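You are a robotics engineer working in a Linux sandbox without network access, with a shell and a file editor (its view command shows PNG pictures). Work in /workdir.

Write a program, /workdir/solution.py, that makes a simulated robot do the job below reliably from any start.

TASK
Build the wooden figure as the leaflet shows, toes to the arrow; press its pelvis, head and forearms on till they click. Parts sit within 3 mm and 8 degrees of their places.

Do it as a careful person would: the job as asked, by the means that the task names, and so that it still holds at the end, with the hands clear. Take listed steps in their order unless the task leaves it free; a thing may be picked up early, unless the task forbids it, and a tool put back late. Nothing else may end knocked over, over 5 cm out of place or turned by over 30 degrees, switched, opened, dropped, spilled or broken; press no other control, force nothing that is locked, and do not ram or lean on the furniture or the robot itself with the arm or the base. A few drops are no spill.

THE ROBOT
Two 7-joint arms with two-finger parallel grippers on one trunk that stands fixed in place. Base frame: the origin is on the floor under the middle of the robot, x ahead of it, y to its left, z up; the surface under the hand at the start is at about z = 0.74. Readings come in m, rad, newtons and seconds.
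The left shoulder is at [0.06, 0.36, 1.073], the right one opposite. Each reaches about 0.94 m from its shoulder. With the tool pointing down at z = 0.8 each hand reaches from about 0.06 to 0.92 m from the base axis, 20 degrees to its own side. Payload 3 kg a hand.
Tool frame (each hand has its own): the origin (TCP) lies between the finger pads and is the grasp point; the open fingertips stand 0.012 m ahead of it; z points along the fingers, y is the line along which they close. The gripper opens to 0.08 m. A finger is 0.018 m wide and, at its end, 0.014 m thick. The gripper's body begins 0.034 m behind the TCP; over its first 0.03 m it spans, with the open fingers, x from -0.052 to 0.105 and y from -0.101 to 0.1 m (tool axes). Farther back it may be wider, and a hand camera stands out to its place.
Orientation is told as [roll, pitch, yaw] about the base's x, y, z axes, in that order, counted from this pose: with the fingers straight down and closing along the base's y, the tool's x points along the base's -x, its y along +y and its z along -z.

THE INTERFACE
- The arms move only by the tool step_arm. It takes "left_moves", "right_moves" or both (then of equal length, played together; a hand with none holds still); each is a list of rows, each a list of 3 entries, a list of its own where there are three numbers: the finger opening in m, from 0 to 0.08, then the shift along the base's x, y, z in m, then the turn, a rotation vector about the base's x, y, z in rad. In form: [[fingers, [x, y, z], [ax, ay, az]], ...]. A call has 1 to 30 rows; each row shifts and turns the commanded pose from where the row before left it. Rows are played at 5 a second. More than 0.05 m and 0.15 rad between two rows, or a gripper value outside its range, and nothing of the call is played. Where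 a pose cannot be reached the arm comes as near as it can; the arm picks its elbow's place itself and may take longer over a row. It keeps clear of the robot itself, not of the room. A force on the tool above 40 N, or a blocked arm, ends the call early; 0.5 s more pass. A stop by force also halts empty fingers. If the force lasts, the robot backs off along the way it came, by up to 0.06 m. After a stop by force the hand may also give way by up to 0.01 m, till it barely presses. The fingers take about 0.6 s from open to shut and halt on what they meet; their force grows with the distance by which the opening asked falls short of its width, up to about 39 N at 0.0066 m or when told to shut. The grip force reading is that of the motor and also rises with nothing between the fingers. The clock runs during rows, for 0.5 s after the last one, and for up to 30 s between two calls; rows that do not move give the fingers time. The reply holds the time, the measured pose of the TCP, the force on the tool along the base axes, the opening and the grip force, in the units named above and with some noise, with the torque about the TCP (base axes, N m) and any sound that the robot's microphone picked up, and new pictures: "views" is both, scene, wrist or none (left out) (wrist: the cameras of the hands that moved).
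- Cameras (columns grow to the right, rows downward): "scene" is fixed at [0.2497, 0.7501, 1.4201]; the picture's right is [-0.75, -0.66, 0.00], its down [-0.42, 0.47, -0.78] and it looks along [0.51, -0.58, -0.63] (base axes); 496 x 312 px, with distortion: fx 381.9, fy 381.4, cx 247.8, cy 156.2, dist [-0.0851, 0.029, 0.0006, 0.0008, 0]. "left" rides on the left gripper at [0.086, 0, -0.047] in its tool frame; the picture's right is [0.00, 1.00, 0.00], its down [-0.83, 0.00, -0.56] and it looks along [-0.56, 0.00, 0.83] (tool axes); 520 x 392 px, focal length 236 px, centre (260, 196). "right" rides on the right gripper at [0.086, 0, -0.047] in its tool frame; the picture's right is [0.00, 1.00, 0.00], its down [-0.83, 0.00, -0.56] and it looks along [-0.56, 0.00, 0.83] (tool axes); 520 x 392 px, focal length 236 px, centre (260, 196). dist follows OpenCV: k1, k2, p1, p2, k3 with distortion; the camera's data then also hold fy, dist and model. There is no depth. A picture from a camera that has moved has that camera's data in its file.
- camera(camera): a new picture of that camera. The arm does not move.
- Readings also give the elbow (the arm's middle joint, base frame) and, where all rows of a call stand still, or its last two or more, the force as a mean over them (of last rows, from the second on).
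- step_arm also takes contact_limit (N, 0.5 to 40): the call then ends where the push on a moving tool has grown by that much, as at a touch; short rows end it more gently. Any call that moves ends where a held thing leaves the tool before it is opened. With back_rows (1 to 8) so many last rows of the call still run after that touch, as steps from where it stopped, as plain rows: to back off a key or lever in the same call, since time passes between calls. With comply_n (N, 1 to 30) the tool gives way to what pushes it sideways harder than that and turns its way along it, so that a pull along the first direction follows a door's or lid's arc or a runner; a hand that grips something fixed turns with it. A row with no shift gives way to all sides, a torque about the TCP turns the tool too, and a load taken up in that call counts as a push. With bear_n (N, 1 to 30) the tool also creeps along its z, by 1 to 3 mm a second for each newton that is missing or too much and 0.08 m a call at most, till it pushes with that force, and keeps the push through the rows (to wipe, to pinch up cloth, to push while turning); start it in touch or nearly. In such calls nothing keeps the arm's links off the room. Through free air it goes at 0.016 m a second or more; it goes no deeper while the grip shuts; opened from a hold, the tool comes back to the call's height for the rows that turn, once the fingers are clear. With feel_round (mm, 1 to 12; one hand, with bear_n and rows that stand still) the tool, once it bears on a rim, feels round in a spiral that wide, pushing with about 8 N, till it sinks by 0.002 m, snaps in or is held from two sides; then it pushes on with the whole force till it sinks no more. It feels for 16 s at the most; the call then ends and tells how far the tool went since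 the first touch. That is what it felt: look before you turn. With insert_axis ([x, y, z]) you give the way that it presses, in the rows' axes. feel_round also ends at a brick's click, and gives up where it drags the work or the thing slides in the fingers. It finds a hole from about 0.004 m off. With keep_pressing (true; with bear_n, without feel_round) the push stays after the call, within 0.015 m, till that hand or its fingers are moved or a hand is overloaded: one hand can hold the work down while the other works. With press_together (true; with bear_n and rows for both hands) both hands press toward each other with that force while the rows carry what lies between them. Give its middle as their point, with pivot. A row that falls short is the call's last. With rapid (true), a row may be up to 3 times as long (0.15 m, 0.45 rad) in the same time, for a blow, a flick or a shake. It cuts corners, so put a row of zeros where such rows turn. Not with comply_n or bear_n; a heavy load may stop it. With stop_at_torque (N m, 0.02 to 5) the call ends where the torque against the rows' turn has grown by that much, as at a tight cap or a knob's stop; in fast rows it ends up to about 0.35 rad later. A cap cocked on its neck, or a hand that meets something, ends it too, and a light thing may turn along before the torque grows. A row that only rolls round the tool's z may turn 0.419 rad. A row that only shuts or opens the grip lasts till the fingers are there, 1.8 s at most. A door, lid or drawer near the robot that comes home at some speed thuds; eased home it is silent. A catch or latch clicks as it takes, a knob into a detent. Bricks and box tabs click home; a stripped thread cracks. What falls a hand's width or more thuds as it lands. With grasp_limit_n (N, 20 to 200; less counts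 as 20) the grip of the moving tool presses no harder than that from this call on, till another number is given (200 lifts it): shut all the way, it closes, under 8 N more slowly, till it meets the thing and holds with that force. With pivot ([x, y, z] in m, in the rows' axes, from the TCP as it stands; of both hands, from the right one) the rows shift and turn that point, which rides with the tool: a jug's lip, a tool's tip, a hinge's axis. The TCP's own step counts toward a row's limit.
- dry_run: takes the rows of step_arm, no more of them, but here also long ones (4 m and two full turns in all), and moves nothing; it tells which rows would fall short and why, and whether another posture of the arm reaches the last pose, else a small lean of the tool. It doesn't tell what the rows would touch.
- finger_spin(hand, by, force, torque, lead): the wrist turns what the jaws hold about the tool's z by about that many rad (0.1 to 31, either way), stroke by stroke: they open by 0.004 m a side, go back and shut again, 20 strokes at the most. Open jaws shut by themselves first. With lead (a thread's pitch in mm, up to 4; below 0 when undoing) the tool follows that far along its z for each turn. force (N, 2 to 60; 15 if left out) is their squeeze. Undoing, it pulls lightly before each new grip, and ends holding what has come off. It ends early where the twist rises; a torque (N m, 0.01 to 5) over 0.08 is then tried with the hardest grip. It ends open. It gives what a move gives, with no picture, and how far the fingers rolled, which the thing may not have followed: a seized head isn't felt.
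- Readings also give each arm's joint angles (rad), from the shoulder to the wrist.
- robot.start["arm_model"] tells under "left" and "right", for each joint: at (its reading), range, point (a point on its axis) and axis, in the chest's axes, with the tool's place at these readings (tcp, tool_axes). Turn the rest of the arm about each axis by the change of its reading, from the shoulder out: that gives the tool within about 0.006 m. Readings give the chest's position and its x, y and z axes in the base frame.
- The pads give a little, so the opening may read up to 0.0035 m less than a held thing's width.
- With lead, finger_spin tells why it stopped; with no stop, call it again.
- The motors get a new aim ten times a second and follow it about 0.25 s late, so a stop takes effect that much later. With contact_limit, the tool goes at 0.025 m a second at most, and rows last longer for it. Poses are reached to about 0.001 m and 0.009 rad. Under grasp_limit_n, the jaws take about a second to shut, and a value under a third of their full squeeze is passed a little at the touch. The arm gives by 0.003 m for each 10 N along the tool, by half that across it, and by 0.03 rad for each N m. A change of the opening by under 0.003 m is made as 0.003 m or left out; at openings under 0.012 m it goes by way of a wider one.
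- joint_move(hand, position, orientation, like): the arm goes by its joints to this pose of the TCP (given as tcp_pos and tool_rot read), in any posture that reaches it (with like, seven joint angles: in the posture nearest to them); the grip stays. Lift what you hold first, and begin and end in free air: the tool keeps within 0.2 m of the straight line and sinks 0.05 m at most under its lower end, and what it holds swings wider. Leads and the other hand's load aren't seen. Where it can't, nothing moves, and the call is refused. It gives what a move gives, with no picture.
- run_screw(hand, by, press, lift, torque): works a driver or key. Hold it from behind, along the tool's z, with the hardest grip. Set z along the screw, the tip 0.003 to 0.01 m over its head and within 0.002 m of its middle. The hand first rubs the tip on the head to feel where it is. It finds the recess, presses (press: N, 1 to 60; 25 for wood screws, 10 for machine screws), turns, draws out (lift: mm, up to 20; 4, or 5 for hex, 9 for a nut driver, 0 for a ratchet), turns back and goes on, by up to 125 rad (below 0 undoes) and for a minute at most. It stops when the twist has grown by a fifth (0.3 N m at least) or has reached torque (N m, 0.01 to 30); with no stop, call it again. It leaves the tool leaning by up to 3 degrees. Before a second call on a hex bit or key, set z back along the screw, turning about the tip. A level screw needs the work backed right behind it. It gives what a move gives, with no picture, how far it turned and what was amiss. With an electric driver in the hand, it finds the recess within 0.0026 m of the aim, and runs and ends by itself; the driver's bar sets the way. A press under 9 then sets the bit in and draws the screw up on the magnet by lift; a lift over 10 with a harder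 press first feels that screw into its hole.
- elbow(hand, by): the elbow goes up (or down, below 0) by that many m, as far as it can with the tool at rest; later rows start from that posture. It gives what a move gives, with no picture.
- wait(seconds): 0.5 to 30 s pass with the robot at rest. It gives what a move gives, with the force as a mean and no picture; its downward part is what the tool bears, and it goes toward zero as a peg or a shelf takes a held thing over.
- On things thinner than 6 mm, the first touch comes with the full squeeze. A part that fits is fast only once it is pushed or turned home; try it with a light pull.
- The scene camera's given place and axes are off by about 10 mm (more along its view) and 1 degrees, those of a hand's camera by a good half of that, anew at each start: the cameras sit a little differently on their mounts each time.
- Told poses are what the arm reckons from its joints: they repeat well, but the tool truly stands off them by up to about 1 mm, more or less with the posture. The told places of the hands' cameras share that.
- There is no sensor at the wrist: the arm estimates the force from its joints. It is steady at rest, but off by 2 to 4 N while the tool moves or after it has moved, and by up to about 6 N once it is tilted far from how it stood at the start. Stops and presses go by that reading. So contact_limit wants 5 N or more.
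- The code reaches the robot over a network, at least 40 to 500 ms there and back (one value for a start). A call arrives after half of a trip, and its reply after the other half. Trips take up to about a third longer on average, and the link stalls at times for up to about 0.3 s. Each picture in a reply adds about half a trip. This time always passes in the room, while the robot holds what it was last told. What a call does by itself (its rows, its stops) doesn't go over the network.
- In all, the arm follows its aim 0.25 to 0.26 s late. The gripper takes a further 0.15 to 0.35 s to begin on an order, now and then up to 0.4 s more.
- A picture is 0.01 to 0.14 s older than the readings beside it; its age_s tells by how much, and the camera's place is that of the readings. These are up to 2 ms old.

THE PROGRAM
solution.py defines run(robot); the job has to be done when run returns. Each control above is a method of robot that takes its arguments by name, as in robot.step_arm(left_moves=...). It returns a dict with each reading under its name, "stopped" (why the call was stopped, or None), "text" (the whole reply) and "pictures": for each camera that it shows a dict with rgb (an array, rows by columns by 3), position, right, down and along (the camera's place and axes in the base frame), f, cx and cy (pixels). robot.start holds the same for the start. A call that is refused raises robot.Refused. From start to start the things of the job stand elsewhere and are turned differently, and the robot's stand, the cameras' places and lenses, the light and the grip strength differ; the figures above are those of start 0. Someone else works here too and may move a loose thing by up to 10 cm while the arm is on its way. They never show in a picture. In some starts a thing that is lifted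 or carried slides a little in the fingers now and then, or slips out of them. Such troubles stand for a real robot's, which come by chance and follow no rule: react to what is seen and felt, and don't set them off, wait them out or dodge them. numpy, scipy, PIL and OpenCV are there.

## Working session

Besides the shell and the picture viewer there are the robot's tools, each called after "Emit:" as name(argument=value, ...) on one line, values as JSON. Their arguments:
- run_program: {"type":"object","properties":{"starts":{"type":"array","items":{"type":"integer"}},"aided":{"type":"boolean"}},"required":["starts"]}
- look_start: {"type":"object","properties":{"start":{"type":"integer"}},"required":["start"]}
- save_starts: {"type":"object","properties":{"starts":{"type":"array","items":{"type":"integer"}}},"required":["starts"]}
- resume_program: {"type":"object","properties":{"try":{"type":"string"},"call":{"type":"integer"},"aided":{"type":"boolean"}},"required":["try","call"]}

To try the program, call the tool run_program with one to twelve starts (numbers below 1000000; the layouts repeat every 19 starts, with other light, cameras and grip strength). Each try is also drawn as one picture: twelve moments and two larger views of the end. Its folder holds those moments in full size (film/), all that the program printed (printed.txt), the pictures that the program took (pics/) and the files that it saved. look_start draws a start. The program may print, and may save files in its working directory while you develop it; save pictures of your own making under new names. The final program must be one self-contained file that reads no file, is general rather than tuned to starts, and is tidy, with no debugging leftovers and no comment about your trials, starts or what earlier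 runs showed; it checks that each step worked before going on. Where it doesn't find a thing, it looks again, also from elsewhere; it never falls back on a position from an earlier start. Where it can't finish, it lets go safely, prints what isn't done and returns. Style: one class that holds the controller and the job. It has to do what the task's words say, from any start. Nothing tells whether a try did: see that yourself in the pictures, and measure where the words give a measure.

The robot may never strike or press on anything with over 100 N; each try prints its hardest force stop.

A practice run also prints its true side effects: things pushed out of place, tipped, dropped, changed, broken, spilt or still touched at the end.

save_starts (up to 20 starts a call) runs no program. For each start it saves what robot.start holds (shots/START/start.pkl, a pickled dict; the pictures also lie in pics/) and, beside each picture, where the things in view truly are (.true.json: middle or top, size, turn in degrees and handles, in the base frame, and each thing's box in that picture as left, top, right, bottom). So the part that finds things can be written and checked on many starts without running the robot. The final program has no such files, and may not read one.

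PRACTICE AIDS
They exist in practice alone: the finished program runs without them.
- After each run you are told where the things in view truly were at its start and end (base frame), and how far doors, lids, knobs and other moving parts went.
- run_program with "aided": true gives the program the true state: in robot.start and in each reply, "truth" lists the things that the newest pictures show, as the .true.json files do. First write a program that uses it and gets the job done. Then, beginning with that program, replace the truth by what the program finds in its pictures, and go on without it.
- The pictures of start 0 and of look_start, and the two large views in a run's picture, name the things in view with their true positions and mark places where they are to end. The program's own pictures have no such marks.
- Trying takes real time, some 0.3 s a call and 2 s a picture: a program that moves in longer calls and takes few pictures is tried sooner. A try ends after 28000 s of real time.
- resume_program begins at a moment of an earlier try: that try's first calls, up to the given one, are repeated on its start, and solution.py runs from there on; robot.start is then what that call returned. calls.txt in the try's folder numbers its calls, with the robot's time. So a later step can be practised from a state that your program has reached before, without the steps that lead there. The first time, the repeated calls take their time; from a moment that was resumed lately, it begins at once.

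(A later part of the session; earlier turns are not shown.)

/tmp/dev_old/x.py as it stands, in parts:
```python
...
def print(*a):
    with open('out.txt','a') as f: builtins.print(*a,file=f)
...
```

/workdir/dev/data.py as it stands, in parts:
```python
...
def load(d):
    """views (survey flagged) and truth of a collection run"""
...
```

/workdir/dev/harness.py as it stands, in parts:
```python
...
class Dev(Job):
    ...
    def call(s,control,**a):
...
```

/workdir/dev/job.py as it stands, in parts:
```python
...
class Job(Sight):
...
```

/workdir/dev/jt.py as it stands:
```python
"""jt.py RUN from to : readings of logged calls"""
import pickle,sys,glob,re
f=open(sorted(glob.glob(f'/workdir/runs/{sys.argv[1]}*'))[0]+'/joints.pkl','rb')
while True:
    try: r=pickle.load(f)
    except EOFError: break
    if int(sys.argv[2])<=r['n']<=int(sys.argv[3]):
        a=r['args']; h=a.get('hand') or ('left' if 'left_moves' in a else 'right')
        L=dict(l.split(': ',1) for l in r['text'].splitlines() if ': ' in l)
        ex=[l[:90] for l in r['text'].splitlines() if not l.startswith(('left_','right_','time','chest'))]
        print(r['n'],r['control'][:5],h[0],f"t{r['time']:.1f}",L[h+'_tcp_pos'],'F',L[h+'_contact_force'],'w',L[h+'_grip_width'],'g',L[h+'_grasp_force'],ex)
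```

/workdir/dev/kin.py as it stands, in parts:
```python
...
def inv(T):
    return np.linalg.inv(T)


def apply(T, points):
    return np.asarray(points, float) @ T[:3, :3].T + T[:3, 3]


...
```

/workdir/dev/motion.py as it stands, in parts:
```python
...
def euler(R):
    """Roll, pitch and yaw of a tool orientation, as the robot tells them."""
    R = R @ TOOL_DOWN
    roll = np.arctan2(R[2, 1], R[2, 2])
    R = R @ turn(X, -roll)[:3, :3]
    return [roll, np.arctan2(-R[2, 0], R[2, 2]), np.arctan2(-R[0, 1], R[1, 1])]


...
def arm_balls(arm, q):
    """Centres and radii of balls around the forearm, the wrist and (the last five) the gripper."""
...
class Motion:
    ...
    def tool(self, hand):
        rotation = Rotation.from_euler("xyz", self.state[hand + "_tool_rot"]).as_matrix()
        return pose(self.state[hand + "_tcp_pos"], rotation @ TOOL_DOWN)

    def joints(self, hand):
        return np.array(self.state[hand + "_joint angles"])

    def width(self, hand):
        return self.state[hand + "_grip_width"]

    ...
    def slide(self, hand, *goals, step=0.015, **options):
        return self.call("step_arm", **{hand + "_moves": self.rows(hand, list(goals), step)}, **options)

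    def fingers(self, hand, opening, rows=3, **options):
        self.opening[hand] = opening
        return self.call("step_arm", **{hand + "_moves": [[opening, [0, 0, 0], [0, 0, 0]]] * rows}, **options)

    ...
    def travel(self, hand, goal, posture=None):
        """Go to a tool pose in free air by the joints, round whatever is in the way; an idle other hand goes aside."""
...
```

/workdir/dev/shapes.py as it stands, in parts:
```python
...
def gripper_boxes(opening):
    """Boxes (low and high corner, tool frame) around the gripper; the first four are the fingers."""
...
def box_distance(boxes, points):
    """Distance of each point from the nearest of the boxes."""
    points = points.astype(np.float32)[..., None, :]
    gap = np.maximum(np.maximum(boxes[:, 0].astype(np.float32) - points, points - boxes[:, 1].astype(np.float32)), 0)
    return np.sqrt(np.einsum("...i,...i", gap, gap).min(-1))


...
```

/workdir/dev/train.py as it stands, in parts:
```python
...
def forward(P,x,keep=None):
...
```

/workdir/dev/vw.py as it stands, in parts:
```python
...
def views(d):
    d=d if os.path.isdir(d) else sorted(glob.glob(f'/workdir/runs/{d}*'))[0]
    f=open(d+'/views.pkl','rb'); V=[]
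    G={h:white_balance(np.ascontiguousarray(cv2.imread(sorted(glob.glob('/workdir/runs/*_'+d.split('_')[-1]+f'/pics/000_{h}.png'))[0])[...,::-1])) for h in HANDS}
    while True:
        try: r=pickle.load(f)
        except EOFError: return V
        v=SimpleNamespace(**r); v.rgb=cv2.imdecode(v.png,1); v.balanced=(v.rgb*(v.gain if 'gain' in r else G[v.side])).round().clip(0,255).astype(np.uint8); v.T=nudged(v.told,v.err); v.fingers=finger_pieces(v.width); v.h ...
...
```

```bash
cd /workdir/dev; cut -c1-170 ../runs/036_start77/out.txt | grep -v "sits.*True" | head -70; tail -8 ../runs/027_start77/out.txt | cut -c1-170
```

```text
== step 29 see that the figure stands whole c594 t1412.2 real0
   v1 carrier chest d[-1.1 -0.3  0.1] a[ 0.2  0.1 -2.9] sh0.97/111 err[ 0.3 -1.2  1. ] tilt0/0 yaw-86/94
   v1 sits forearm False d[-0.  0.  0.] sh0.01/147 w0.01 
   v3 carrier chest d[ 0.6  0.1 -0.1] a[-0.1 -0.2  0.3] sh0.98/120 err[ 0.8 -1.1  0.9] tilt0/0 yaw-86/94
   v3 carrier upper arm d[ 1.1 -0.7 -0.3] a[-0.2 -0.2  0.9] sh0.96/89 err[-0.2 -1.2  1.5] tilt50/51 yaw-84/161
   v3 sits forearm False d[-0.2  0.  -0.3] sh0.02/131 w0.02 
!! STUCK the forearm doesn't sit on its pin @ mount
v20 stock missing [] lying ['forearm']
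   v21 carrier chest d[-1.7 -0.4  1.4] a[-0.1  0.2 -0.2] sh0.98/112 err[ 0.2 -1.1  1. ] tilt0/0 yaw-86/94
c644 grip forearm left at[598.7 411.1 750.9] tilt0 w12+16 cost2.2
   v23 see forearm d[ 0.1 -0.8 -2.6] sh0.98/182 
   v24 grip forearm d[-0.   1.4 -1.9] a[-0.   1.4  0.1] sh1.00/71 
   c653 joint_move lim=None None ['the left wrist leant on something, up to 8 N'] l F[-0.7  0.4  0.1] p[ 581.4  125.2 1056.7]
   v25 grip forearm d[0.7 0.  0.2] a[ 0.  -0.1  0. ] sh0.82/72 
   v26 weak chest sh0.00/0
   v26 weak chest sh0.00/0
   v26 carrier chest d[-32.3   5.8  -3.2] a[-0.2 -0.1 18.6] sh0.00/0 err[-3.2 -1.2 -1.2] tilt0/0 yaw-68/115
   v26 carrier upper arm d[-43.7   3.   -3.3] a[-0.5 -0.2 18.3] sh0.95/220 err[-1.5  0.2 -0.9] tilt51/51 yaw-66/-134
   v27 weak chest sh0.00/0
   v27 weak chest sh0.00/0
   v27 carrier chest d[1.1 0.3 0.3] a[-0.1 -0.   0.9] sh0.00/0 err[-2.1 -0.9 -0.9] tilt0/0 yaw-67/115
   v27 carrier upper arm d[ 0.4 -0.1  0.3] a[-0.5  0.6  1.1] sh0.96/293 err[-1.3  0.1 -0.7] tilt51/51 yaw-64/-134
   v27 c657 over seat [-0.  -0.8 13.4] pin10 F[-1.4  0.3  0. ]
   v28 grip forearm d[-0.1  0.   0. ] a[0.  0.2 0. ] sh0.42/24 
   v28 c659 over seat [ 0.6 -0.2  2.6] pin10 F[-0.8  0.  -0.8]
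   c660 step_arm lim=21.24475284840253 None ['heard: snap'] l F[-3.2  4.4  6. ] p[ 591.4   87.  1052.6]
   v29 sits forearm False d[ 2.5 -4.7 -3.4] sh0.39/211 w0.80 
   v31 carrier chest d[3.  1.3 1.2] a[0.  0.2 2.1] sh0.86/105 err[1.  1.5 0.3] tilt0/0 yaw-65/115
   v31 carrier upper arm d[6.8 1.8 0.9] a[0.2 0.2 2.4] sh0.96/80 err[ 1.3  0.5 -0. ] tilt50/52 yaw-67/-166
   swing -5.1
c666 grip forearm right at[ 668.4  -62.6 1033.9] tilt49 w8+16 cost0.0
   v33 carrier chest d[-0.4 -1.9  0.9] a[0.2 0.  1.6] sh0.98/65 err[ 0.6 -0.6  1.1] tilt0/0 yaw-63/115
   v33 carrier upper arm d[ 0.  -2.3  0.4] a[ 0.2 -0.  -0.3] sh0.94/32 err[ 1.3 -1.9  0.3] tilt50/52 yaw-67/-166
   v33 carrier forearm d[ 0.8 -3.6 -0.3] a[0.5 0.  2. ] sh0.78/119 
   v36 carrier chest d[-0.2 -0.2 -0.5] a[ 0.1 -0.1  1. ] sh0.95/116 err[ 0.4 -1.8  0.6] tilt0/0 yaw-68/112
   swing -1.7
c681 grip forearm right at[ 662.7  -69.  1033.1] tilt49 w8+16 cost0.1
   v38 carrier chest d[0.  0.2 0.8] a[-0.1  0.   0.6] sh0.97/66 err[ 0.4 -1.5  1.5] tilt0/0 yaw-67/112
   v38 carrier upper arm d[1.7 0.2 0.8] a[-0.   0.1  1.7] sh0.97/37 err[ 1.5 -1.7  0.6] tilt50/52 yaw-70/169
   v38 carrier forearm d[2.6 1.2 1. ] a[0.7 0.2 0.7] sh1.00/114 
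   v41 carrier chest d[ 0.1 -0.  -0.8] a[-0.  -0.2  1.1] sh0.92/122 err[ 0.4 -1.5  0.7] tilt0/0 yaw-69/112
   v234 foot angle 2.6 sh0.98/87 err[ 0.9 -1.7  0.3] tilt0/0 yaw-87/-86
== step 29 see that the figure stands whole c594 t1415.1 real942
   v236 carrier chest d[-1.3 -0.2 -0.2] a[ 0.2 -0.  -0.3] sh0.99/111 err[ 0.1 -1.   0.8] tilt0/0 yaw-84/96
   v236 sits head True d[-0.2 -0.4  0.1] sh0.99/94 w0.94 err[ 0.1 -1.   0.6] tilt0/2 yaw-148/-88
   v236 sits upper arm True d[ 1.7 -0.1 -0.2] sh0.95/92 w0.92 err[-1.8 -0.6  1.7] tilt50/52 yaw-83/162
   v236 sits upper arm True d[1.7 0.2 0.4] sh1.00/92 w0.94 err[-2.3 -0.6  0.5] tilt50/52 yaw-86/150
   v236 sits forearm True d[ 2.8  0.5 -1.6] sh0.95/148 w0.88 
   v236 sits forearm True d[ 3.5 -1.  -0.5] sh0.92/192 w0.87 
```

```bash
cd /workdir/dev; rm resume.txt; export OPENBLAS_NUM_THREADS=1; python3 jt.py 036_start77 650 655 | cut -c1-200; cat > col.py <<'EOF'
"""col.py RUN CALL: model clearance along a logged joint move"""
from vw import *
from job import *
np.set_printoptions(precision=2,suppress=True,linewidth=200)
run,c=sys.argv[1],int(sys.argv[2])
J={}
with open(f'/workdir/runs/{run}/joints.pkl','rb') as f:
    while True:
        try: r=pickle.load(f); J[r['n']]=r
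        except EOFError: break
st=pickle.load(open(sorted(glob.glob(f'/workdir/runs/{run}/state*.pkl'))[-1],'rb'))
V=views(run); v=[v for v in V if v.call<c][-1]
h=J[c]['args']['hand']; arm=st['arms'][h]
q=np.linspace(J[c-1]['q'][h],J[c]['q'][h],21); print(q[0],q[-1],np.array(J[c]['args']['like']),'dt',J[c]['time']-J[c-1]['time'])
pts=[(k,apply(T,SHAPES[k].skin)) for k,T in v.bodies]; names=np.concatenate([[k]*len(p) for k,p in pts]); P=np.vstack([p for k,p in pts]); tree=cKDTree(P)
cen,rad,tools=arm_balls(arm,q); boxes=gripper_boxes(v.width)
for i in range(21):
    d,j=tree.query(cen[i]); d=d-rad; b=d[:-5].argmin(); L=apply(inv(tools[i]),P); g=box_distance(boxes,L)
    print(i,tools[i,:3,3],f'ball{b} {d[b]*1000:.0f} {names[j[b]]}',f'grip {g.min()*1000:.0f} {names[g.argmin()]} local{L[g.argmin()]*1000}')
EOF
python3 col.py 036_start77 653; cat kin.py
```

```text
650 step_ l t1516.2 [0.6271, 0.4049, 0.7536] F [-1.5, -1.7, 1.2] w 0.028 g 0.0 ["left joints allow a turn about the tool's z of: [4.014, -2.967]"]
651 step_ l t1517.4 [0.6271, 0.4049, 0.7534] F [-1.6, -1.8, 1.2] w 0.012 g 41.1 ["left joints allow a turn about the tool's z of: [4.014, -2.967]"]
652 step_ l t1519.4 [0.6268, 0.4048, 0.7987] F [-0.2, -1.6, -0.2] w 0.012 g 41.1 ["left joints allow a turn about the tool's z of: [4.014, -2.967]"]
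653 joint l t1525.8 [0.5814, 0.1252, 1.0567] F [-0.7, 0.4, 0.1] w 0.012 g 40.7 ['the left wrist leant on something, up to 8 N']
654 step_ l t1526.6 [0.5816, 0.126, 1.0561] F [-0.9, -0.7, 0.0] w 0.012 g 40.9 ["left joints allow a turn about the tool's z of: [0.698, -4.887]"]
655 step_ l t1528.8 [0.6035, 0.078, 1.1156] F [-1.1, 0.5, -0.9] w 0.012 g 40.8 ["left joints allow a turn about the tool's z of: [0.524, -5.061]"]
[-0.06  0.52 -0.02  2.14  0.01  0.49 -0.28] [ 0.48  0.01  0.17  2.42 -1.99  1.08 -2.93] [ 0.53  0.01  0.12  2.42 -2.    1.08 -2.92] dt 6.399999999999864
0 [0.63 0.4  0.8 ] ball2 198 upper arm grip 240 upper arm local[ -92.84 -310.24 -243.89]
1 [0.62 0.39 0.81] ball2 188 upper arm grip 224 upper arm local[-155.91 -249.84 -250.36]
2 [0.62 0.37 0.81] ball2 181 upper arm grip 206 upper arm local[-197.   -178.36 -256.31]
3 [0.61 0.35 0.82] ball2 177 upper arm grip 186 upper arm local[-214.4  -103.57 -261.46]
4 [0.6  0.34 0.83] ball11 163 upper arm grip 174 upper arm local[-210.17  -30.08 -264.17]
5 [0.6  0.33 0.84] ball11 140 upper arm grip 152 upper arm local[-186.12   36.53 -263.75]
6 [0.59 0.31 0.85] ball11 121 upper arm grip 122 upper arm local[-145.91   89.24 -260.66]
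7 [0.59 0.3  0.85] ball11 107 upper arm grip 106 upper arm local[ -95.22  124.98 -254.6 ]
8 [0.59 0.29 0.86] ball11 100 upper arm grip 106 upper arm local[ -48.43  151.61 -235.32]
9 [0.59 0.29 0.88] ball10 96 upper arm grip 94 upper arm local[   9.02  155.77 -221.65]
10 [0.58 0.28 0.89] ball10 95 upper arm grip 81 upper arm local[  59.16  143.16 -205.78]
11 [0.58 0.27 0.9 ] ball10 99 upper arm grip 86 upper arm local[ 110.19  107.68 -191.35]
12 [0.58 0.26 0.91] ball10 107 upper arm grip 94 upper arm local[ 134.09   86.86 -164.9 ]
13 [0.59 0.24 0.93] ball10 118 upper arm grip 79 upper arm local[ 157.09   35.51 -136.86]
14 [0.59 0.23 0.94] ball10 129 upper arm grip 64 upper arm local[ 161.06   13.3  -104.92]
15 [0.59 0.22 0.96] ball10 142 upper arm grip 49 upper arm local[154.99 -19.05 -77.03]
16 [0.59 0.2  0.98] ball10 155 upper arm grip 43 upper arm local[140.56 -43.14 -46.67]
17 [0.59 0.19 1.  ] ball10 169 upper arm grip 43 upper arm local[134.02 -46.61 -18.56]
18 [0.59 0.17 1.02] ball10 183 upper arm grip 53 upper arm local[125.27 -49.64   3.91]
19 [0.59 0.15 1.04] ball10 197 upper arm grip 68 upper arm local[115.03 -44.94  28.48]
20 [0.58 0.12 1.06] ball10 210 upper arm grip 68 upper arm local[ 53.85 -37.08  60.37]
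import numpy as np
from scipy.spatial.transform import Rotation

X, Y, Z = np.eye(3)
TOOL_DOWN = np.diag([-1.0, 1.0, -1.0])
REST = np.array([0.0, 0.0, 0.0, 2.1, 0.0, 1.2, -0.8])


def unit(v):
    return np.asarray(v, float) / (np.linalg.norm(v, axis=-1, keepdims=True) + 1e-12)


def pose(position=(0, 0, 0), rotation=np.eye(3)):
    T = np.eye(4)
    T[:3, :3], T[:3, 3] = rotation, position
    return T


def turn(axis, angle):
    return pose(rotation=Rotation.from_rotvec(np.multiply(axis, angle)).as_matrix())


def frame(position, z, x):
    """The pose at position with the given z axis and its x axis as near to x as it can be."""
    z = unit(z)
    y = unit(np.cross(z, x))
    return pose(position, np.column_stack([np.cross(y, z), y, z]))


def inv(T):
    return np.linalg.inv(T)


def apply(T, points):
    return np.asarray(points, float) @ T[:3, :3].T + T[:3, 3]


def arm_from(start, hand):
    model = start["arm_model"][hand]
    chest = pose(start["chest position"], Rotation.from_matrix(np.transpose(start["chest axes"])).as_matrix())
    axes = unit(np.array(model["axis"]) @ chest[:3, :3].T)
    cross = np.array([np.cross(np.eye(3), a) for a in axes])
    tool = chest @ pose(model["tcp"], Rotation.from_matrix(np.transpose(model["tool_axes"])).as_matrix())
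    return dict(at=np.array(model["at"]), range=np.array(model["range"]), axes=axes, cross=cross,
                points=apply(chest, model["point"]), tool=tool)


def forward(arm, q):
    """Joint places, joint axes and tool poses for rows of joint angles."""
    angle = (q - arm["at"])[..., None, None]
    step = np.zeros(q.shape + (4, 4))
    step[..., :3, :3] = np.eye(3) + np.sin(angle) * arm["cross"] + (1 - np.cos(angle)) * (arm["cross"] @ arm["cross"])
    step[..., :3, 3] = arm["points"] - (step[..., :3, :3] @ arm["points"][..., None])[..., 0]
    step[..., 3, 3] = 1
    for j in range(1, 7):
        step[:, j] = step[:, j - 1] @ step[:, j]
    points = (step[..., :3, :3] @ arm["points"][..., None])[..., 0] + step[..., :3, 3]
    return points, (step[..., :3, :3] @ arm["axes"][..., None])[..., 0], step[:, 6] @ arm["tool"]


def settle(arm, goals, q, steps, margin=0.15, pull=0.15):
    """Damped least squares from q to the goal poses; gives the joint angles and which goals were met."""
    low, high = arm["range"][:, 0] + margin, arm["range"][:, 1] - margin
    low[3] = 0.53
    stiffness = np.array([0.3, 0.3, 1.0, 0.0, 0.3, 0.1, 0.1])
    for k in range(steps + 1):
        points, axes, tool = forward(arm, q)
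        twist = Rotation.from_matrix(goals[:, :3, :3] @ tool[:, :3, :3].transpose(0, 2, 1)).as_rotvec()
        error = np.concatenate([goals[:, :3, 3] - tool[:, :3, 3], 0.25 * twist], 1)
        if k == steps:
            return q, np.linalg.norm(error, axis=1) < 0.0015
        J = np.concatenate([np.cross(axes, tool[:, None, :3, 3] - points), 0.25 * axes], 2).transpose(0, 2, 1)
        J = J * np.where((q <= low) | (q >= high), 0.2, 1.0)[:, None]
        wish = (stiffness * (REST - q) + 3 * (np.maximum(low + 0.3 - q, 0) - np.maximum(q - high + 0.3, 0)))
        wish = wish * (pull if k < steps - 4 else 0.0)
        need = error - (J @ wish[..., None])[..., 0]
        dq = wish + (J.transpose(0, 2, 1) @ np.linalg.solve(J @ J.transpose(0, 2, 1) + 1e-4 * np.eye(6), need[..., None]))[..., 0]
        q = np.clip(q + dq / np.maximum(1, abs(dq).max(1, keepdims=True) / 0.5), low, high)


def postures(arm, goals):
    """For each goal, several joint solutions (rows) and their costs, infinite where there is none."""
    seeds = [(q5, q6, q7) for q5, q6 in ((0, 0.9), (1.9, 1.0), (-1.9, 1.0), (0, 2.5)) for q7 in (-2.3, 0.7)]
    q = np.tile(REST, (len(goals), len(seeds), 1))
    q[..., 4:] = seeds
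    out = goals[:, :3, 3] - 0.2 * goals[:, :3, 2] - arm["points"][0]
    q[..., 0] = arm["axes"][0, 2] * np.arctan2(out[:, 1], out[:, 0])[:, None]
    q, met = settle(arm, np.repeat(goals, len(seeds), 0), q.reshape(-1, 7), 26)
    slack = np.minimum(q - arm["range"][:, 0], arm["range"][:, 1] - q).min(1)
    cost = 0.6 * q[:, 2] ** 2 + 0.1 * q[:, 4] ** 2 + 4 * np.maximum(0.45 - slack, 0) + np.maximum(1.2 - q[:, 3], 0)
    return q.reshape(len(goals), -1, 7), np.where(met, cost, np.inf).reshape(len(goals), -1)
```

```bash
cd /workdir; grep -n "joint_move" runs/036_start77/calls.txt | tail -22 | head -8; cat > solution.py <<'EOF'
import sys; sys.path.insert(0,'/workdir/dev')
from job import *
import pickle
def run(robot):
    J={}
    with open('/workdir/runs/036_start77/joints.pkl','rb') as f:
        while True:
            try: r=pickle.load(f); J[r['n']]=r
            except EOFError: break
    s=Job.__new__(Job); s.__dict__.update(pickle.load(open('/workdir/runs/036_start77/state29.pkl','rb'))); s.robot=robot; s.state.update(robot.start)
    arm=s.arms['left']; q=np.linspace(J[652]['q']['left'],J[653]['q']['left'],21); T=forward(arm,q)[2]
    def go(k):
        t=s.state['time']; r=s.call('joint_move',hand='left',position=list(T[k,:3,3]),orientation=euler(T[k,:3,:3]),like=list(q[k]))
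        print(k,round(r['time']-t,1),np.round(s.joints('left')-q[k],2).tolist(),[l for l in r['text'].split('\n') if 'leant' in l])
    s.travel('left',T[0],q[0])
    for k in (4,8,10,12,14,16,18,20):
        go(k)
        if k in(10,14,16): robot.camera(camera='scene')
    go(0); go(20); print([(t['name'],t['centre'],t['yaw']) for t in robot.camera(camera='scene')['truth'] if t['name']=='figure base'])
EOF
```

```text
632:632 1481.7 s joint_move
634:634 1484.1 s joint_move
636:636 1487.9 s joint_move
638:638 1491.8 s joint_move
640:640 1496.2 s joint_move
641:641 1497.8 s joint_move
643:643 1501.5 s joint_move
645:645 1505.4 s joint_move
```

Emit:
resume_program(try="027_start77", call=594, aided=true)

```text
start 77: the program ran to its end; ended at 1439 s after 16 calls; force stops 0; side effects: none; picture: runs/037_start77/film.png
truly, at the start (base frame, m): figure base middle [0.707, -0.007, 0.832], turned 35.0 degrees; figure foot middle [0.653, 0.289, 0.747], turned 134.0 degrees; figure shin middle [0.577, 0.423, 0.769], turned -162.0 degrees; knee ball middle [0.545, 0.099, 0.747], turned 70.0 degrees; figure thigh middle [0.661, 0.219, 0.769], turned -121.0 degrees; figure foot middle [0.525, 0.405, 0.747], turned 173.0 degrees; figure shin middle [0.602, 0.267, 0.769], turned -85.0 degrees; knee ball middle [0.754, 0.299, 0.755], turned 138.0 degrees; figure thigh middle [0.874, 0.119, 0.75], turned -167.0 degrees; waist ball middle [0.576, -0.41, 0.748], turned -165.0 degrees; figure chest middle [0.586, -0.248, 0.77], turned -169.0 degrees; figure neck middle [0.765, -0.376, 0.754], turned -69.0 degrees; upper arm middle [0.547, 0.041, 0.77], turned 152.0 degrees; upper arm middle [0.614, -0.133, 0.77], turned 143.0 degrees; figure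 pelvis middle [0.885, -0.051, 0.75], turned 87.0 degrees; figure head middle [0.562, -0.056, 0.753], turned -140.0 degrees
truly, at the end (base frame, m): figure base middle [0.665, -0.001, 0.832], turned -89.0 degrees; figure foot middle [0.653, -0.016, 0.769], turned -86.0 degrees; figure shin middle [0.664, 0.013, 0.806], turned 158.0 degrees; knee ball middle [0.665, -0.015, 0.842], turned -15.0 degrees; figure thigh middle [0.664, 0.013, 0.878], turned -123.0 degrees; figure foot middle [0.652, 0.013, 0.769], turned -90.0 degrees; figure shin middle [0.665, -0.015, 0.806], turned -167.0 degrees; knee ball middle [0.664, 0.013, 0.842], turned 115.0 degrees; figure thigh middle [0.665, -0.015, 0.878], turned 15.0 degrees; waist ball middle [0.665, -0.001, 0.948], turned -107.0 degrees; figure chest middle [0.665, -0.001, 0.986], turned 94.0 degrees; figure neck middle [0.665, -0.001, 1.014], turned -21.0 degrees; upper arm middle [0.661, 0.058, 1.022], turned 161.0 degrees; upper arm middle [0.67, -0.06, 1.022], turned 147.0 degrees; figure pelvis middle [0.665, -0.001, 0.971], turned 91.0 degrees; figure head middle [0.665, -0.001, 1.041], turned -86.0 degrees
4 1.5 [-0.02, -0.0, 0.02, 0.0, -0.01, -0.01, 0.01] []
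8 1.6 [-0.03, -0.0, 0.03, 0.0, -0.01, 0.0, 0.01] []
10 1.2 [-0.04, 0.0, 0.04, 0.0, -0.01, 0.01, -0.0] []
12 1.4 [-0.04, 0.0, 0.04, 0.0, -0.01, 0.01, 0.0] []
14 1.1 [-0.05, 0.0, 0.05, -0.0, 0.0, 0.01, -0.0] []
16 1.4 [-0.05, -0.0, 0.06, 0.0, -0.01, 0.01, -0.0] []
18 1.5 [-0.06, -0.0, 0.06, 0.0, -0.0, 0.0, -0.0] []
20 1.2 [-0.08, 0.0, 0.08, -0.0, 0.0, 0.0, -0.01] []
0 4.3 [-0.01, 0.0, 0.01, 0.0, -0.01, -0.0, 0.01] []
20 4.4 [-0.09, 0.0, 0.09, 0.0, 0.0, 0.0, 0.0] []
[('figure base', [0.665, -0.001, 0.832], -89.0)]
```

```bash
cd /workdir/dev; cp stub.txt ../solution.py; export OPENBLAS_NUM_THREADS=1; ls ../runs/036_start77/film; python3 - <<'EOF'
from vw import *
np.set_printoptions(precision=2,suppress=True,linewidth=200)
V=views('036_start77')
for i in (21,22,23,24,25,26):
    v=V[i]; print(i,v.call,v.side,[(t['name'][-5:],t['centre'],t['yaw']) for t in v.truth if t['name'] in('figure base','figure chest')], {h:v.tools[h][0][:3,3] for h in HANDS})
J={}
with open('/workdir/runs/036_start77/joints.pkl','rb') as f:
    while True:
        try: r=pickle.load(f); J[r['n']]=r
        except EOFError: break
for n in range(643,655): print(n,J[n]['control'],J[n]['args'].get('hand'),round(J[n]['time'],1),J[n]['q']['left'],J[n]['q']['right'])
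print(J[653]['text'][-300:])
EOF
```

```text
00_0s.png
01_39s.png
02_123s.png
03_174s.png
04_266s.png
05_374s.png
06_584s.png
07_803s.png
08_992s.png
09_1170s.png
10_1448s.png
11_1620s.png
21 644 right [(' base', [0.665, -0.001, 0.832], -89.0), ('chest', [0.665, -0.001, 0.986], 94.0)] {'left': array([0.34, 0.38, 1.14]), 'right': array([ 0.62, -0.05,  1.1 ])}
22 647 left [(' base', [0.665, -0.001, 0.832], -89.0), ('chest', [0.665, -0.001, 0.986], 94.0)] {'left': array([0.63, 0.44, 0.81]), 'right': array([ 0.34, -0.38,  1.14])}
23 648 left [(' base', [0.665, -0.001, 0.832], -89.0), ('chest', [0.665, -0.001, 0.986], 94.0)] {'left': array([0.62, 0.37, 0.81]), 'right': array([ 0.34, -0.38,  1.14])}
24 652 left [(' base', [0.665, -0.001, 0.832], -89.0), ('chest', [0.665, -0.001, 0.986], 94.0)] {'left': array([0.63, 0.4 , 0.8 ]), 'right': array([ 0.34, -0.38,  1.14])}
25 654 left [(' base', [0.636, 0.005, 0.832], -63.0), ('chest', [0.636, 0.005, 0.985], 115.0)] {'left': array([0.58, 0.13, 1.06]), 'right': array([ 0.34, -0.38,  1.14])}
26 655 left [(' base', [0.636, 0.005, 0.832], -63.0), ('chest', [0.636, 0.005, 0.985], 115.0)] {'left': array([0.6 , 0.08, 1.12]), 'right': array([ 0.34, -0.38,  1.14])}
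643 joint_move right 1501.5 [-0.07 -0.91  0.    2.65  0.    1.4  -0.07] [ 0.37  0.06  0.13  2.08  0.24  0.56 -0.46]
644 step_arm None 1502.3 [-0.07 -0.91  0.    2.65  0.    1.4  -0.07] [ 0.37  0.06  0.13  2.08  0.23  0.56 -0.46]
645 joint_move right 1505.4 [-0.07 -0.91  0.    2.65  0.    1.4  -0.07] [-0.06 -0.92 -0.01  2.66 -0.01  1.4  -0.06]
646 joint_move left 1508.5 [-0.12  0.51 -0.03  2.1   0.03  0.53 -0.36] [-0.06 -0.92 -0.01  2.66 -0.01  1.4  -0.06]
647 step_arm None 1509.4 [-0.12  0.51 -0.03  2.1   0.03  0.53 -0.36] [-0.06 -0.92 -0.01  2.66 -0.01  1.4  -0.06]
648 step_arm None 1511.5 [ 0.    0.46 -0.01  2.18  0.01  0.49 -0.22] [-0.06 -0.92 -0.01  2.66 -0.01  1.4  -0.06]
649 step_arm None 1513.8 [-0.06  0.53 -0.02  2.14  0.01  0.47 -0.28] [-0.06 -0.92 -0.01  2.66 -0.01  1.4  -0.06]
650 step_arm None 1516.2 [-0.06  0.63 -0.02  2.1   0.02  0.41 -0.28] [-0.06 -0.92 -0.01  2.66 -0.01  1.4  -0.06]
651 step_arm None 1517.4 [-0.06  0.63 -0.02  2.1   0.02  0.41 -0.28] [-0.06 -0.92 -0.01  2.66 -0.01  1.4  -0.06]
652 step_arm None 1519.4 [-0.06  0.52 -0.02  2.14  0.01  0.49 -0.28] [-0.06 -0.92 -0.01  2.66 -0.01  1.4  -0.06]
653 joint_move left 1525.8 [ 0.48  0.01  0.17  2.42 -1.99  1.08 -2.93] [-0.06 -0.92 -0.01  2.66 -0.01  1.4  -0.06]
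654 step_arm None 1526.6 [ 0.47  0.01  0.17  2.42 -2.    1.07 -2.92] [-0.06 -0.92 -0.01  2.66 -0.01  1.4  -0.06]
grip_width: 0.08
right_grasp_force: 0.0
right_joint angles: [-0.058, -0.915, -0.01, 2.656, -0.009, 1.398, -0.063]
right_elbow: [-0.14, -0.3489, 1.331]
the left wrist leant on something, up to 8 N
chest position: [-0.0002, 0.0001, 1.073]
chest axes: [[1.0, 0.0, 0.0], [0.0, 1.0, 0.0], [0.0, 0.0, 1.0]]
```

```bash
cd /workdir/dev; export OPENBLAS_NUM_THREADS=1; cat > jm.py <<'EOF'
import pickle,glob,sys,numpy as np
np.set_printoptions(precision=2,suppress=True,linewidth=200)
R=[]
for run in sorted(sum((glob.glob('/workdir/runs/'+g) for g in sys.argv[1:]),[])):
    J=[]
    with open(f'{run}/joints.pkl','rb') as f:
        while True:
            try: J.append(pickle.load(f))
            except EOFError: break
    for a,b in zip(J,J[1:]):
        if b['control']!='joint_move': continue
        h=b['args']['hand']; dq=abs(b['q'][h]-a['q'][h]); w=float([l for l in b['text'].split('\n') if l.startswith(h+'_grip_width')][0].split(':')[1])
        g=float([l for l in b['text'].split('\n') if l.startswith(h+'_grasp_force')][0].split(':')[1])
        R.append((run[-11:],b['n'],a['control']=='joint_move' and a['args']['hand']==h,g>10,b['time']-a['time']-0.85-dq.max()/0.73,dq,'leant' in b['text']))
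for chained in (1,0):
    for held in (0,1):
        e=np.array([r[4] for r in R if r[2]==chained and r[3]==held]); print('chained',chained,'held',held,len(e),np.percentile(e,[1,10,50,90,99,100]))
print('leant',[r[:2] for r in R if r[6]])
for r in sorted([r for r in R if r[2]],key=lambda r:-r[4])[:14]: print(r[0],r[1],r[3],round(r[4],1),r[5])
EOF
python3 jm.py '026_*' '027_*' '032_*' '036_*'
```

```text
chained 1 held 0 578 [-0.14 -0.04  0.23  0.65  1.14  1.25]
chained 1 held 1 166 [-0.11 -0.    0.3   1.12  2.97  4.37]
chained 0 held 0 1387 [ 0.02  0.16  0.58  3.3  29.93 31.06]
chained 0 held 1 304 [0.11 0.31 0.66 1.42 2.17 2.89]
leant [('036_start77', 653)]
027_start77 546 True 4.4 [0.03 0.14 0.04 0.06 2.18 0.61 0.87]
026_start73 434 True 3.3 [0.11 0.1  0.06 0.03 1.74 0.31 1.34]
026_start72 272 True 2.8 [2.   0.55 1.29 0.62 0.41 0.27 1.83]
032_start84 299 True 2.2 [0.3  0.17 0.12 0.27 2.22 0.33 2.03]
032_start81 325 True 2.0 [0.47 0.61 0.25 0.93 2.54 0.19 2.19]
027_start78 419 True 1.8 [0.58 0.21 0.32 0.04 0.74 0.1  1.99]
026_start75 442 True 1.4 [0.39 0.2  0.02 0.61 1.43 1.01 1.47]
032_start81 409 True 1.3 [2.49 1.29 2.1  0.1  1.91 1.38 0.34]
027_start80 290 True 1.3 [0.04 0.25 0.01 0.3  0.04 0.02 0.07]
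027_start80 288 True 1.3 [0.01 0.18 0.03 0.13 0.01 0.05 0.04]
026_start72 461 False 1.3 [0.35 0.42 0.09 0.15 0.44 0.17 0.34]
027_start78 418 True 1.2 [0.   0.33 0.47 0.5  0.2  0.08 0.59]
026_start73 256 True 1.2 [0.76 0.68 0.18 1.3  2.34 0.23 1.13]
026_start75 298 True 1.2 [0.58 0.45 0.   0.44 0.25 0.42 0.6 ]
```

```bash
cd /workdir; cat > solution.py <<'EOF'
import sys; sys.path.insert(0,'/workdir/dev')
from job import *
import pickle
def run(robot):
    J={}
    with open('/workdir/runs/036_start77/joints.pkl','rb') as f:
        while True:
            try: r=pickle.load(f); J[r['n']]=r
            except EOFError: break
    s=Job.__new__(Job); s.__dict__.update(pickle.load(open('/workdir/runs/036_start77/state29.pkl','rb'))); s.robot=robot; s.state.update(robot.start)
    a=J[646]['args']; s.travel('left',J[646]['tool']['left'],np.array(a['like']))
    for n in range(647,654):
        a=dict(J[n]['args']); a.pop('views',None); t=s.state['time']; r=s.call(J[n]['control'],**a)
        print(n,round(r['time']-t,1),s.width('left'),[l for l in r['text'].split('\n') if 'leant' in l])
    print([(t['name'],t['centre'],t['yaw']) for t in robot.camera(camera='scene')['truth'] if t['name']=='figure base'])
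    for k in range(2):
        for a in (dict(hand='left',position=list(J[652]['tool']['left'][:3,3]+[0,0,0.01]),orientation=euler(J[652]['tool']['left'][:3,:3]),like=list(J[652]['q']['left'])),J[653]['args']):
            t=s.state['time']; r=s.call('joint_move',**a); print(round(r['time']-t,1),[l for l in r['text'].split('\n') if 'leant' in l])
EOF
```

```text
(no output)
```

Emit:
resume_program(try="027_start77", call=594, aided=true)

```text
start 77: the program ran to its end; ended at 1461 s after 14 calls; force stops 0; side effects: fig base on the floor; fig foot0 on the floor; fig shin0 on the floor; fig knee0 on the floor; fig thigh0 on the floor; fig foot1 on the floor; picture: runs/038_start77/film.png
truly, at the start (base frame, m): figure base middle [0.707, -0.007, 0.832], turned 35.0 degrees; figure foot middle [0.653, 0.289, 0.747], turned 134.0 degrees; figure shin middle [0.577, 0.423, 0.769], turned -162.0 degrees; knee ball middle [0.545, 0.099, 0.747], turned 70.0 degrees; figure thigh middle [0.661, 0.219, 0.769], turned -121.0 degrees; figure foot middle [0.525, 0.405, 0.747], turned 173.0 degrees; figure shin middle [0.602, 0.267, 0.769], turned -85.0 degrees; knee ball middle [0.754, 0.299, 0.755], turned 138.0 degrees; figure thigh middle [0.874, 0.119, 0.75], turned -167.0 degrees; waist ball middle [0.576, -0.41, 0.748], turned -165.0 degrees; figure chest middle [0.586, -0.248, 0.77], turned -169.0 degrees; figure neck middle [0.765, -0.376, 0.754], turned -69.0 degrees; upper arm middle [0.547, 0.041, 0.77], turned 152.0 degrees; upper arm middle [0.614, -0.133, 0.77], turned 143.0 degrees; figure pelvis middle [0.885, -0.051, 0.75], turned 87.0 degrees; figure head middle [0.562, -0.056, 0.753], turned -140.0 degrees
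truly, at the end (base frame, m): figure base middle [0.239, -0.205, 0.067], turned -102.0 degrees; figure foot middle [0.293, -0.223, 0.042], turned -49.0 degrees; figure shin middle [0.321, -0.215, 0.02], turned -147.0 degrees; knee ball middle [0.861, -0.164, 0.008], turned 53.0 degrees; figure thigh middle [0.36, -0.321, 0.01], turned 175.0 degrees; figure foot middle [0.276, -0.202, 0.031], turned 72.0 degrees; figure shin middle [0.326, -0.245, 0.019], turned 23.0 degrees; knee ball middle [0.959, -0.33, 0.008], turned 117.0 degrees; figure thigh middle [0.492, -0.35, 0.01], turned -172.0 degrees; waist ball middle [0.279, -0.371, 0.014], turned -82.0 degrees; figure chest middle [0.242, -0.377, 0.016], turned 98.0 degrees; figure neck middle [0.214, -0.381, 0.015], turned -72.0 degrees; upper arm middle [0.226, -0.59, 0.008], turned -99.0 degrees; upper arm middle [0.037, 0.056, 0.748], turned -97.0 degrees; figure pelvis middle [0.257, -0.374, 0.015], turned 98.0 degrees; figure head middle [0.187, -0.385, 0.016], turned -83.0 degrees
647 1.5 0.08 []
648 2.1 0.08 []
649 1.8 0.0282 []
650 2.4 0.0282 []
651 1.4 0.012 []
652 2.0 0.012 []
653 6.1 0.012 ['the left wrist leant on something, up to 8 N']
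[('figure base', [0.542, 0.006, 0.832], 37.0)]
6.5 []
6.0 []
6.1 []
6.1 []
```

```bash
cd /workdir; cat > solution.py <<'EOF'
import sys; sys.path.insert(0,'/workdir/dev')
from job import *
import pickle
def run(robot):
    J={}
    with open('/workdir/runs/036_start77/joints.pkl','rb') as f:
        while True:
            try: r=pickle.load(f); J[r['n']]=r
            except EOFError: break
    s=Job.__new__(Job); s.__dict__.update(pickle.load(open('/workdir/runs/036_start77/state29.pkl','rb'))); s.robot=robot; s.state.update(robot.start)
    arm=s.arms['left']; out=open('out.txt','w')
    def go(q,name=''):
        T=forward(arm,q[None])[2][0]; t=s.state['time']; q0=s.joints('left'); p0=s.tool('left')
        try: r=s.call('joint_move',hand='left',position=list(T[:3,3]),orientation=euler(T[:3,:3]),like=list(q))
        except robot.Refused as e: print(name,'refused',str(e)[:60],file=out); return
        dq=s.joints('left')-q0; d=np.linalg.norm(gap(p0,s.tool('left')),axis=1)
        print(name,'dt %.1f excess %.1f'%(r['time']-t,r['time']-t-0.85-abs(dq).max()/0.73),np.round(dq,2).tolist(),d.round(2),[l for l in r['text'].split('\n') if 'leant' in l],file=out,flush=True)
    up=np.array([0.15,-0.75,0,-0.3,0,0,0]); A=J[652]['q']['left']+up; B=J[653]['q']['left']+up
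    def series(tag):
        go(A,tag+' to A'); go(B,'AB'); go(A,'BA')
        for n in (2,4):
            for q in np.linspace(A,B,n+1)[1:]: go(q,f' 1/{n}')
            for q in np.linspace(B,A,n+1)[1:]: go(q,f' back 1/{n}')
        for name,m in (('q5',[0,0,0,0,1,0,0]),('q7',[0,0,0,0,0,0,1]),('q57',[0,0,0,0,1,0,1]),('q567',[0,0,0,0,1,1,1]),('q1234',[1,1,1,1,0,0,0])):
            go(A+(B-A)*m,name); go(A,' back')
    a=J[646]['args']; s.travel('left',J[646]['tool']['left'],np.array(a['like']))
    for n in range(647,653):
        a=dict(J[n]['args']); a.pop('views',None); s.call(J[n]['control'],**a)
    series('load')
    go(J[652]['q']['left'],'down'); s.opening['left']=0.0; s.slide('left',J[651]['tool']['left'],step=0.005); s.fingers('left',0.03); s.slide('left',J[652]['tool']['left']); s.fingers('left',0.0)
    go(A,'empty to A'); go(B,'AB'); go(A,'BA')
EOF
```

```text
(no output)
```

Emit:
resume_program(try="027_start77", call=594, aided=true)

```text
start 77: the program ran to its end; ended at 1494 s after 41 calls; force stops 0; side effects: none; picture: runs/039_start77/film.png
truly, at the start (base frame, m): figure base middle [0.707, -0.007, 0.832], turned 35.0 degrees; figure foot middle [0.653, 0.289, 0.747], turned 134.0 degrees; figure shin middle [0.577, 0.423, 0.769], turned -162.0 degrees; knee ball middle [0.545, 0.099, 0.747], turned 70.0 degrees; figure thigh middle [0.661, 0.219, 0.769], turned -121.0 degrees; figure foot middle [0.525, 0.405, 0.747], turned 173.0 degrees; figure shin middle [0.602, 0.267, 0.769], turned -85.0 degrees; knee ball middle [0.754, 0.299, 0.755], turned 138.0 degrees; figure thigh middle [0.874, 0.119, 0.75], turned -167.0 degrees; waist ball middle [0.576, -0.41, 0.748], turned -165.0 degrees; figure chest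 middle [0.586, -0.248, 0.77], turned -169.0 degrees; figure neck middle [0.765, -0.376, 0.754], turned -69.0 degrees; upper arm middle [0.547, 0.041, 0.77], turned 152.0 degrees; upper arm middle [0.614, -0.133, 0.77], turned 143.0 degrees; figure pelvis middle [0.885, -0.051, 0.75], turned 87.0 degrees; figure head middle [0.562, -0.056, 0.753], turned -140.0 degrees
truly, at the end (base frame, m): figure base middle [0.665, -0.001, 0.832], turned -89.0 degrees; figure foot middle [0.653, -0.016, 0.769], turned -86.0 degrees; figure shin middle [0.664, 0.013, 0.806], turned 158.0 degrees; knee ball middle [0.665, -0.015, 0.842], turned -15.0 degrees; figure thigh middle [0.664, 0.013, 0.878], turned -123.0 degrees; figure foot middle [0.652, 0.013, 0.769], turned -90.0 degrees; figure shin middle [0.665, -0.015, 0.806], turned -167.0 degrees; knee ball middle [0.664, 0.013, 0.842], turned 115.0 degrees; figure thigh middle [0.665, -0.015, 0.878], turned 15.0 degrees; waist ball middle [0.665, -0.001, 0.948], turned -107.0 degrees; figure chest middle [0.665, -0.001, 0.986], turned 94.0 degrees; figure neck middle [0.665, -0.001, 1.014], turned -21.0 degrees; upper arm middle [0.661, 0.058, 1.022], turned 161.0 degrees; upper arm middle [0.67, -0.06, 1.022], turned 147.0 degrees; figure pelvis middle [0.665, -0.001, 0.971], turned 91.0 degrees; figure head middle [0.665, -0.001, 1.041], turned -86.0 degrees
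```

```bash
cd /workdir; cat runs/039_start77/out.txt
```

```text
load to A dt 2.7 excess 0.8 [0.21, -0.75, -0.06, -0.3, -0.02, 0.01, 0.01] [0.65 1.06] []
AB refused it found no way there; nothing moved
BA dt 0.9 excess 0.0 [0.0, 0.0, 0.0, -0.0, -0.0, 0.0, 0.0] [0. 0.] []
 1/2 dt 2.9 excess 0.2 [0.18, -0.26, 0.16, 0.15, -0.96, 0.28, -1.35] [0.18 2.33] []
 1/2 dt 3.0 excess 0.3 [0.33, -0.25, 0.06, 0.14, -1.03, 0.33, -1.32] [0.23 2.02] []
 back 1/2 dt 3.0 excess 0.3 [-0.31, 0.25, -0.08, -0.14, 1.02, -0.32, 1.32] [0.23 2.01] []
 back 1/2 dt 3.0 excess 0.3 [-0.2, 0.26, -0.16, -0.15, 0.97, -0.28, 1.34] [0.18 2.33] []
 1/4 dt 1.7 excess -0.1 [0.07, -0.13, 0.11, 0.08, -0.47, 0.13, -0.68] [0.1  1.19] []
 1/4 dt 1.7 excess -0.1 [0.13, -0.13, 0.05, 0.07, -0.5, 0.15, -0.66] [0.08 1.14] []
 1/4 dt 1.7 excess -0.1 [0.18, -0.12, 0.03, 0.07, -0.53, 0.17, -0.66] [0.1  1.08] []
 1/4 dt 1.8 excess 0.0 [0.13, -0.13, 0.05, 0.07, -0.49, 0.14, -0.67] [0.13 0.98] []
 back 1/4 dt 1.8 excess 0.0 [-0.13, 0.13, -0.05, -0.07, 0.5, -0.15, 0.67] [0.13 0.99] []
 back 1/4 dt 1.6 excess -0.2 [-0.17, 0.12, -0.03, -0.07, 0.52, -0.16, 0.66] [0.1  1.07] []
 back 1/4 dt 1.8 excess 0.0 [-0.12, 0.13, -0.06, -0.06, 0.48, -0.15, 0.67] [0.08 1.14] []
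 back 1/4 dt 1.7 excess -0.1 [-0.14, 0.13, -0.04, -0.07, 0.51, -0.15, 0.66] [0.1 1.2] []
q5 dt 3.5 excess -0.1 [-0.02, 0.0, 0.01, -0.0, -2.0, -0.0, 0.01] [0.03 2.  ] []
 back dt 3.5 excess -0.1 [0.03, 0.0, -0.02, 0.0, 2.0, 0.01, -0.01] [0.03 1.99] []
q7 refused it found no way there; nothing moved
 back dt 0.9 excess 0.0 [0.0, 0.0, -0.0, 0.0, 0.01, -0.0, 0.0] [0.   0.01] []
q57 refused it found no way there; nothing moved
 back dt 0.9 excess 0.0 [0.0, 0.0, 0.0, 0.0, -0.0, 0.0, 0.0] [0. 0.] []
q567 refused it found no way there; nothing moved
 back dt 1.0 excess 0.2 [0.0, 0.0, 0.0, 0.0, 0.0, 0.0, 0.0] [0. 0.] []
q1234 dt 1.6 excess 0.0 [0.52, -0.51, 0.21, 0.28, 0.01, 0.01, -0.01] [0.46 0.74] []
 back dt 1.9 excess 0.3 [-0.52, 0.51, -0.2, -0.28, -0.01, -0.01, 0.01] [0.46 0.74] []
down dt 2.3 excess 0.4 [-0.16, 0.75, 0.01, 0.3, -0.01, 0.0, 0.01] [0.65 1.06] []
empty to A dt 2.8 excess 0.9 [0.11, -0.75, 0.04, -0.3, 0.04, -0.01, -0.03] [0.65 1.06] []
AB dt 5.1 excess 0.7 [0.6, -0.51, 0.14, 0.29, -2.04, 0.6, -2.62] [0.38 2.16] []
BA dt 4.4 excess -0.1 [-0.49, 0.51, -0.24, -0.29, 1.99, -0.59, 2.66] [0.38 2.16] []
```

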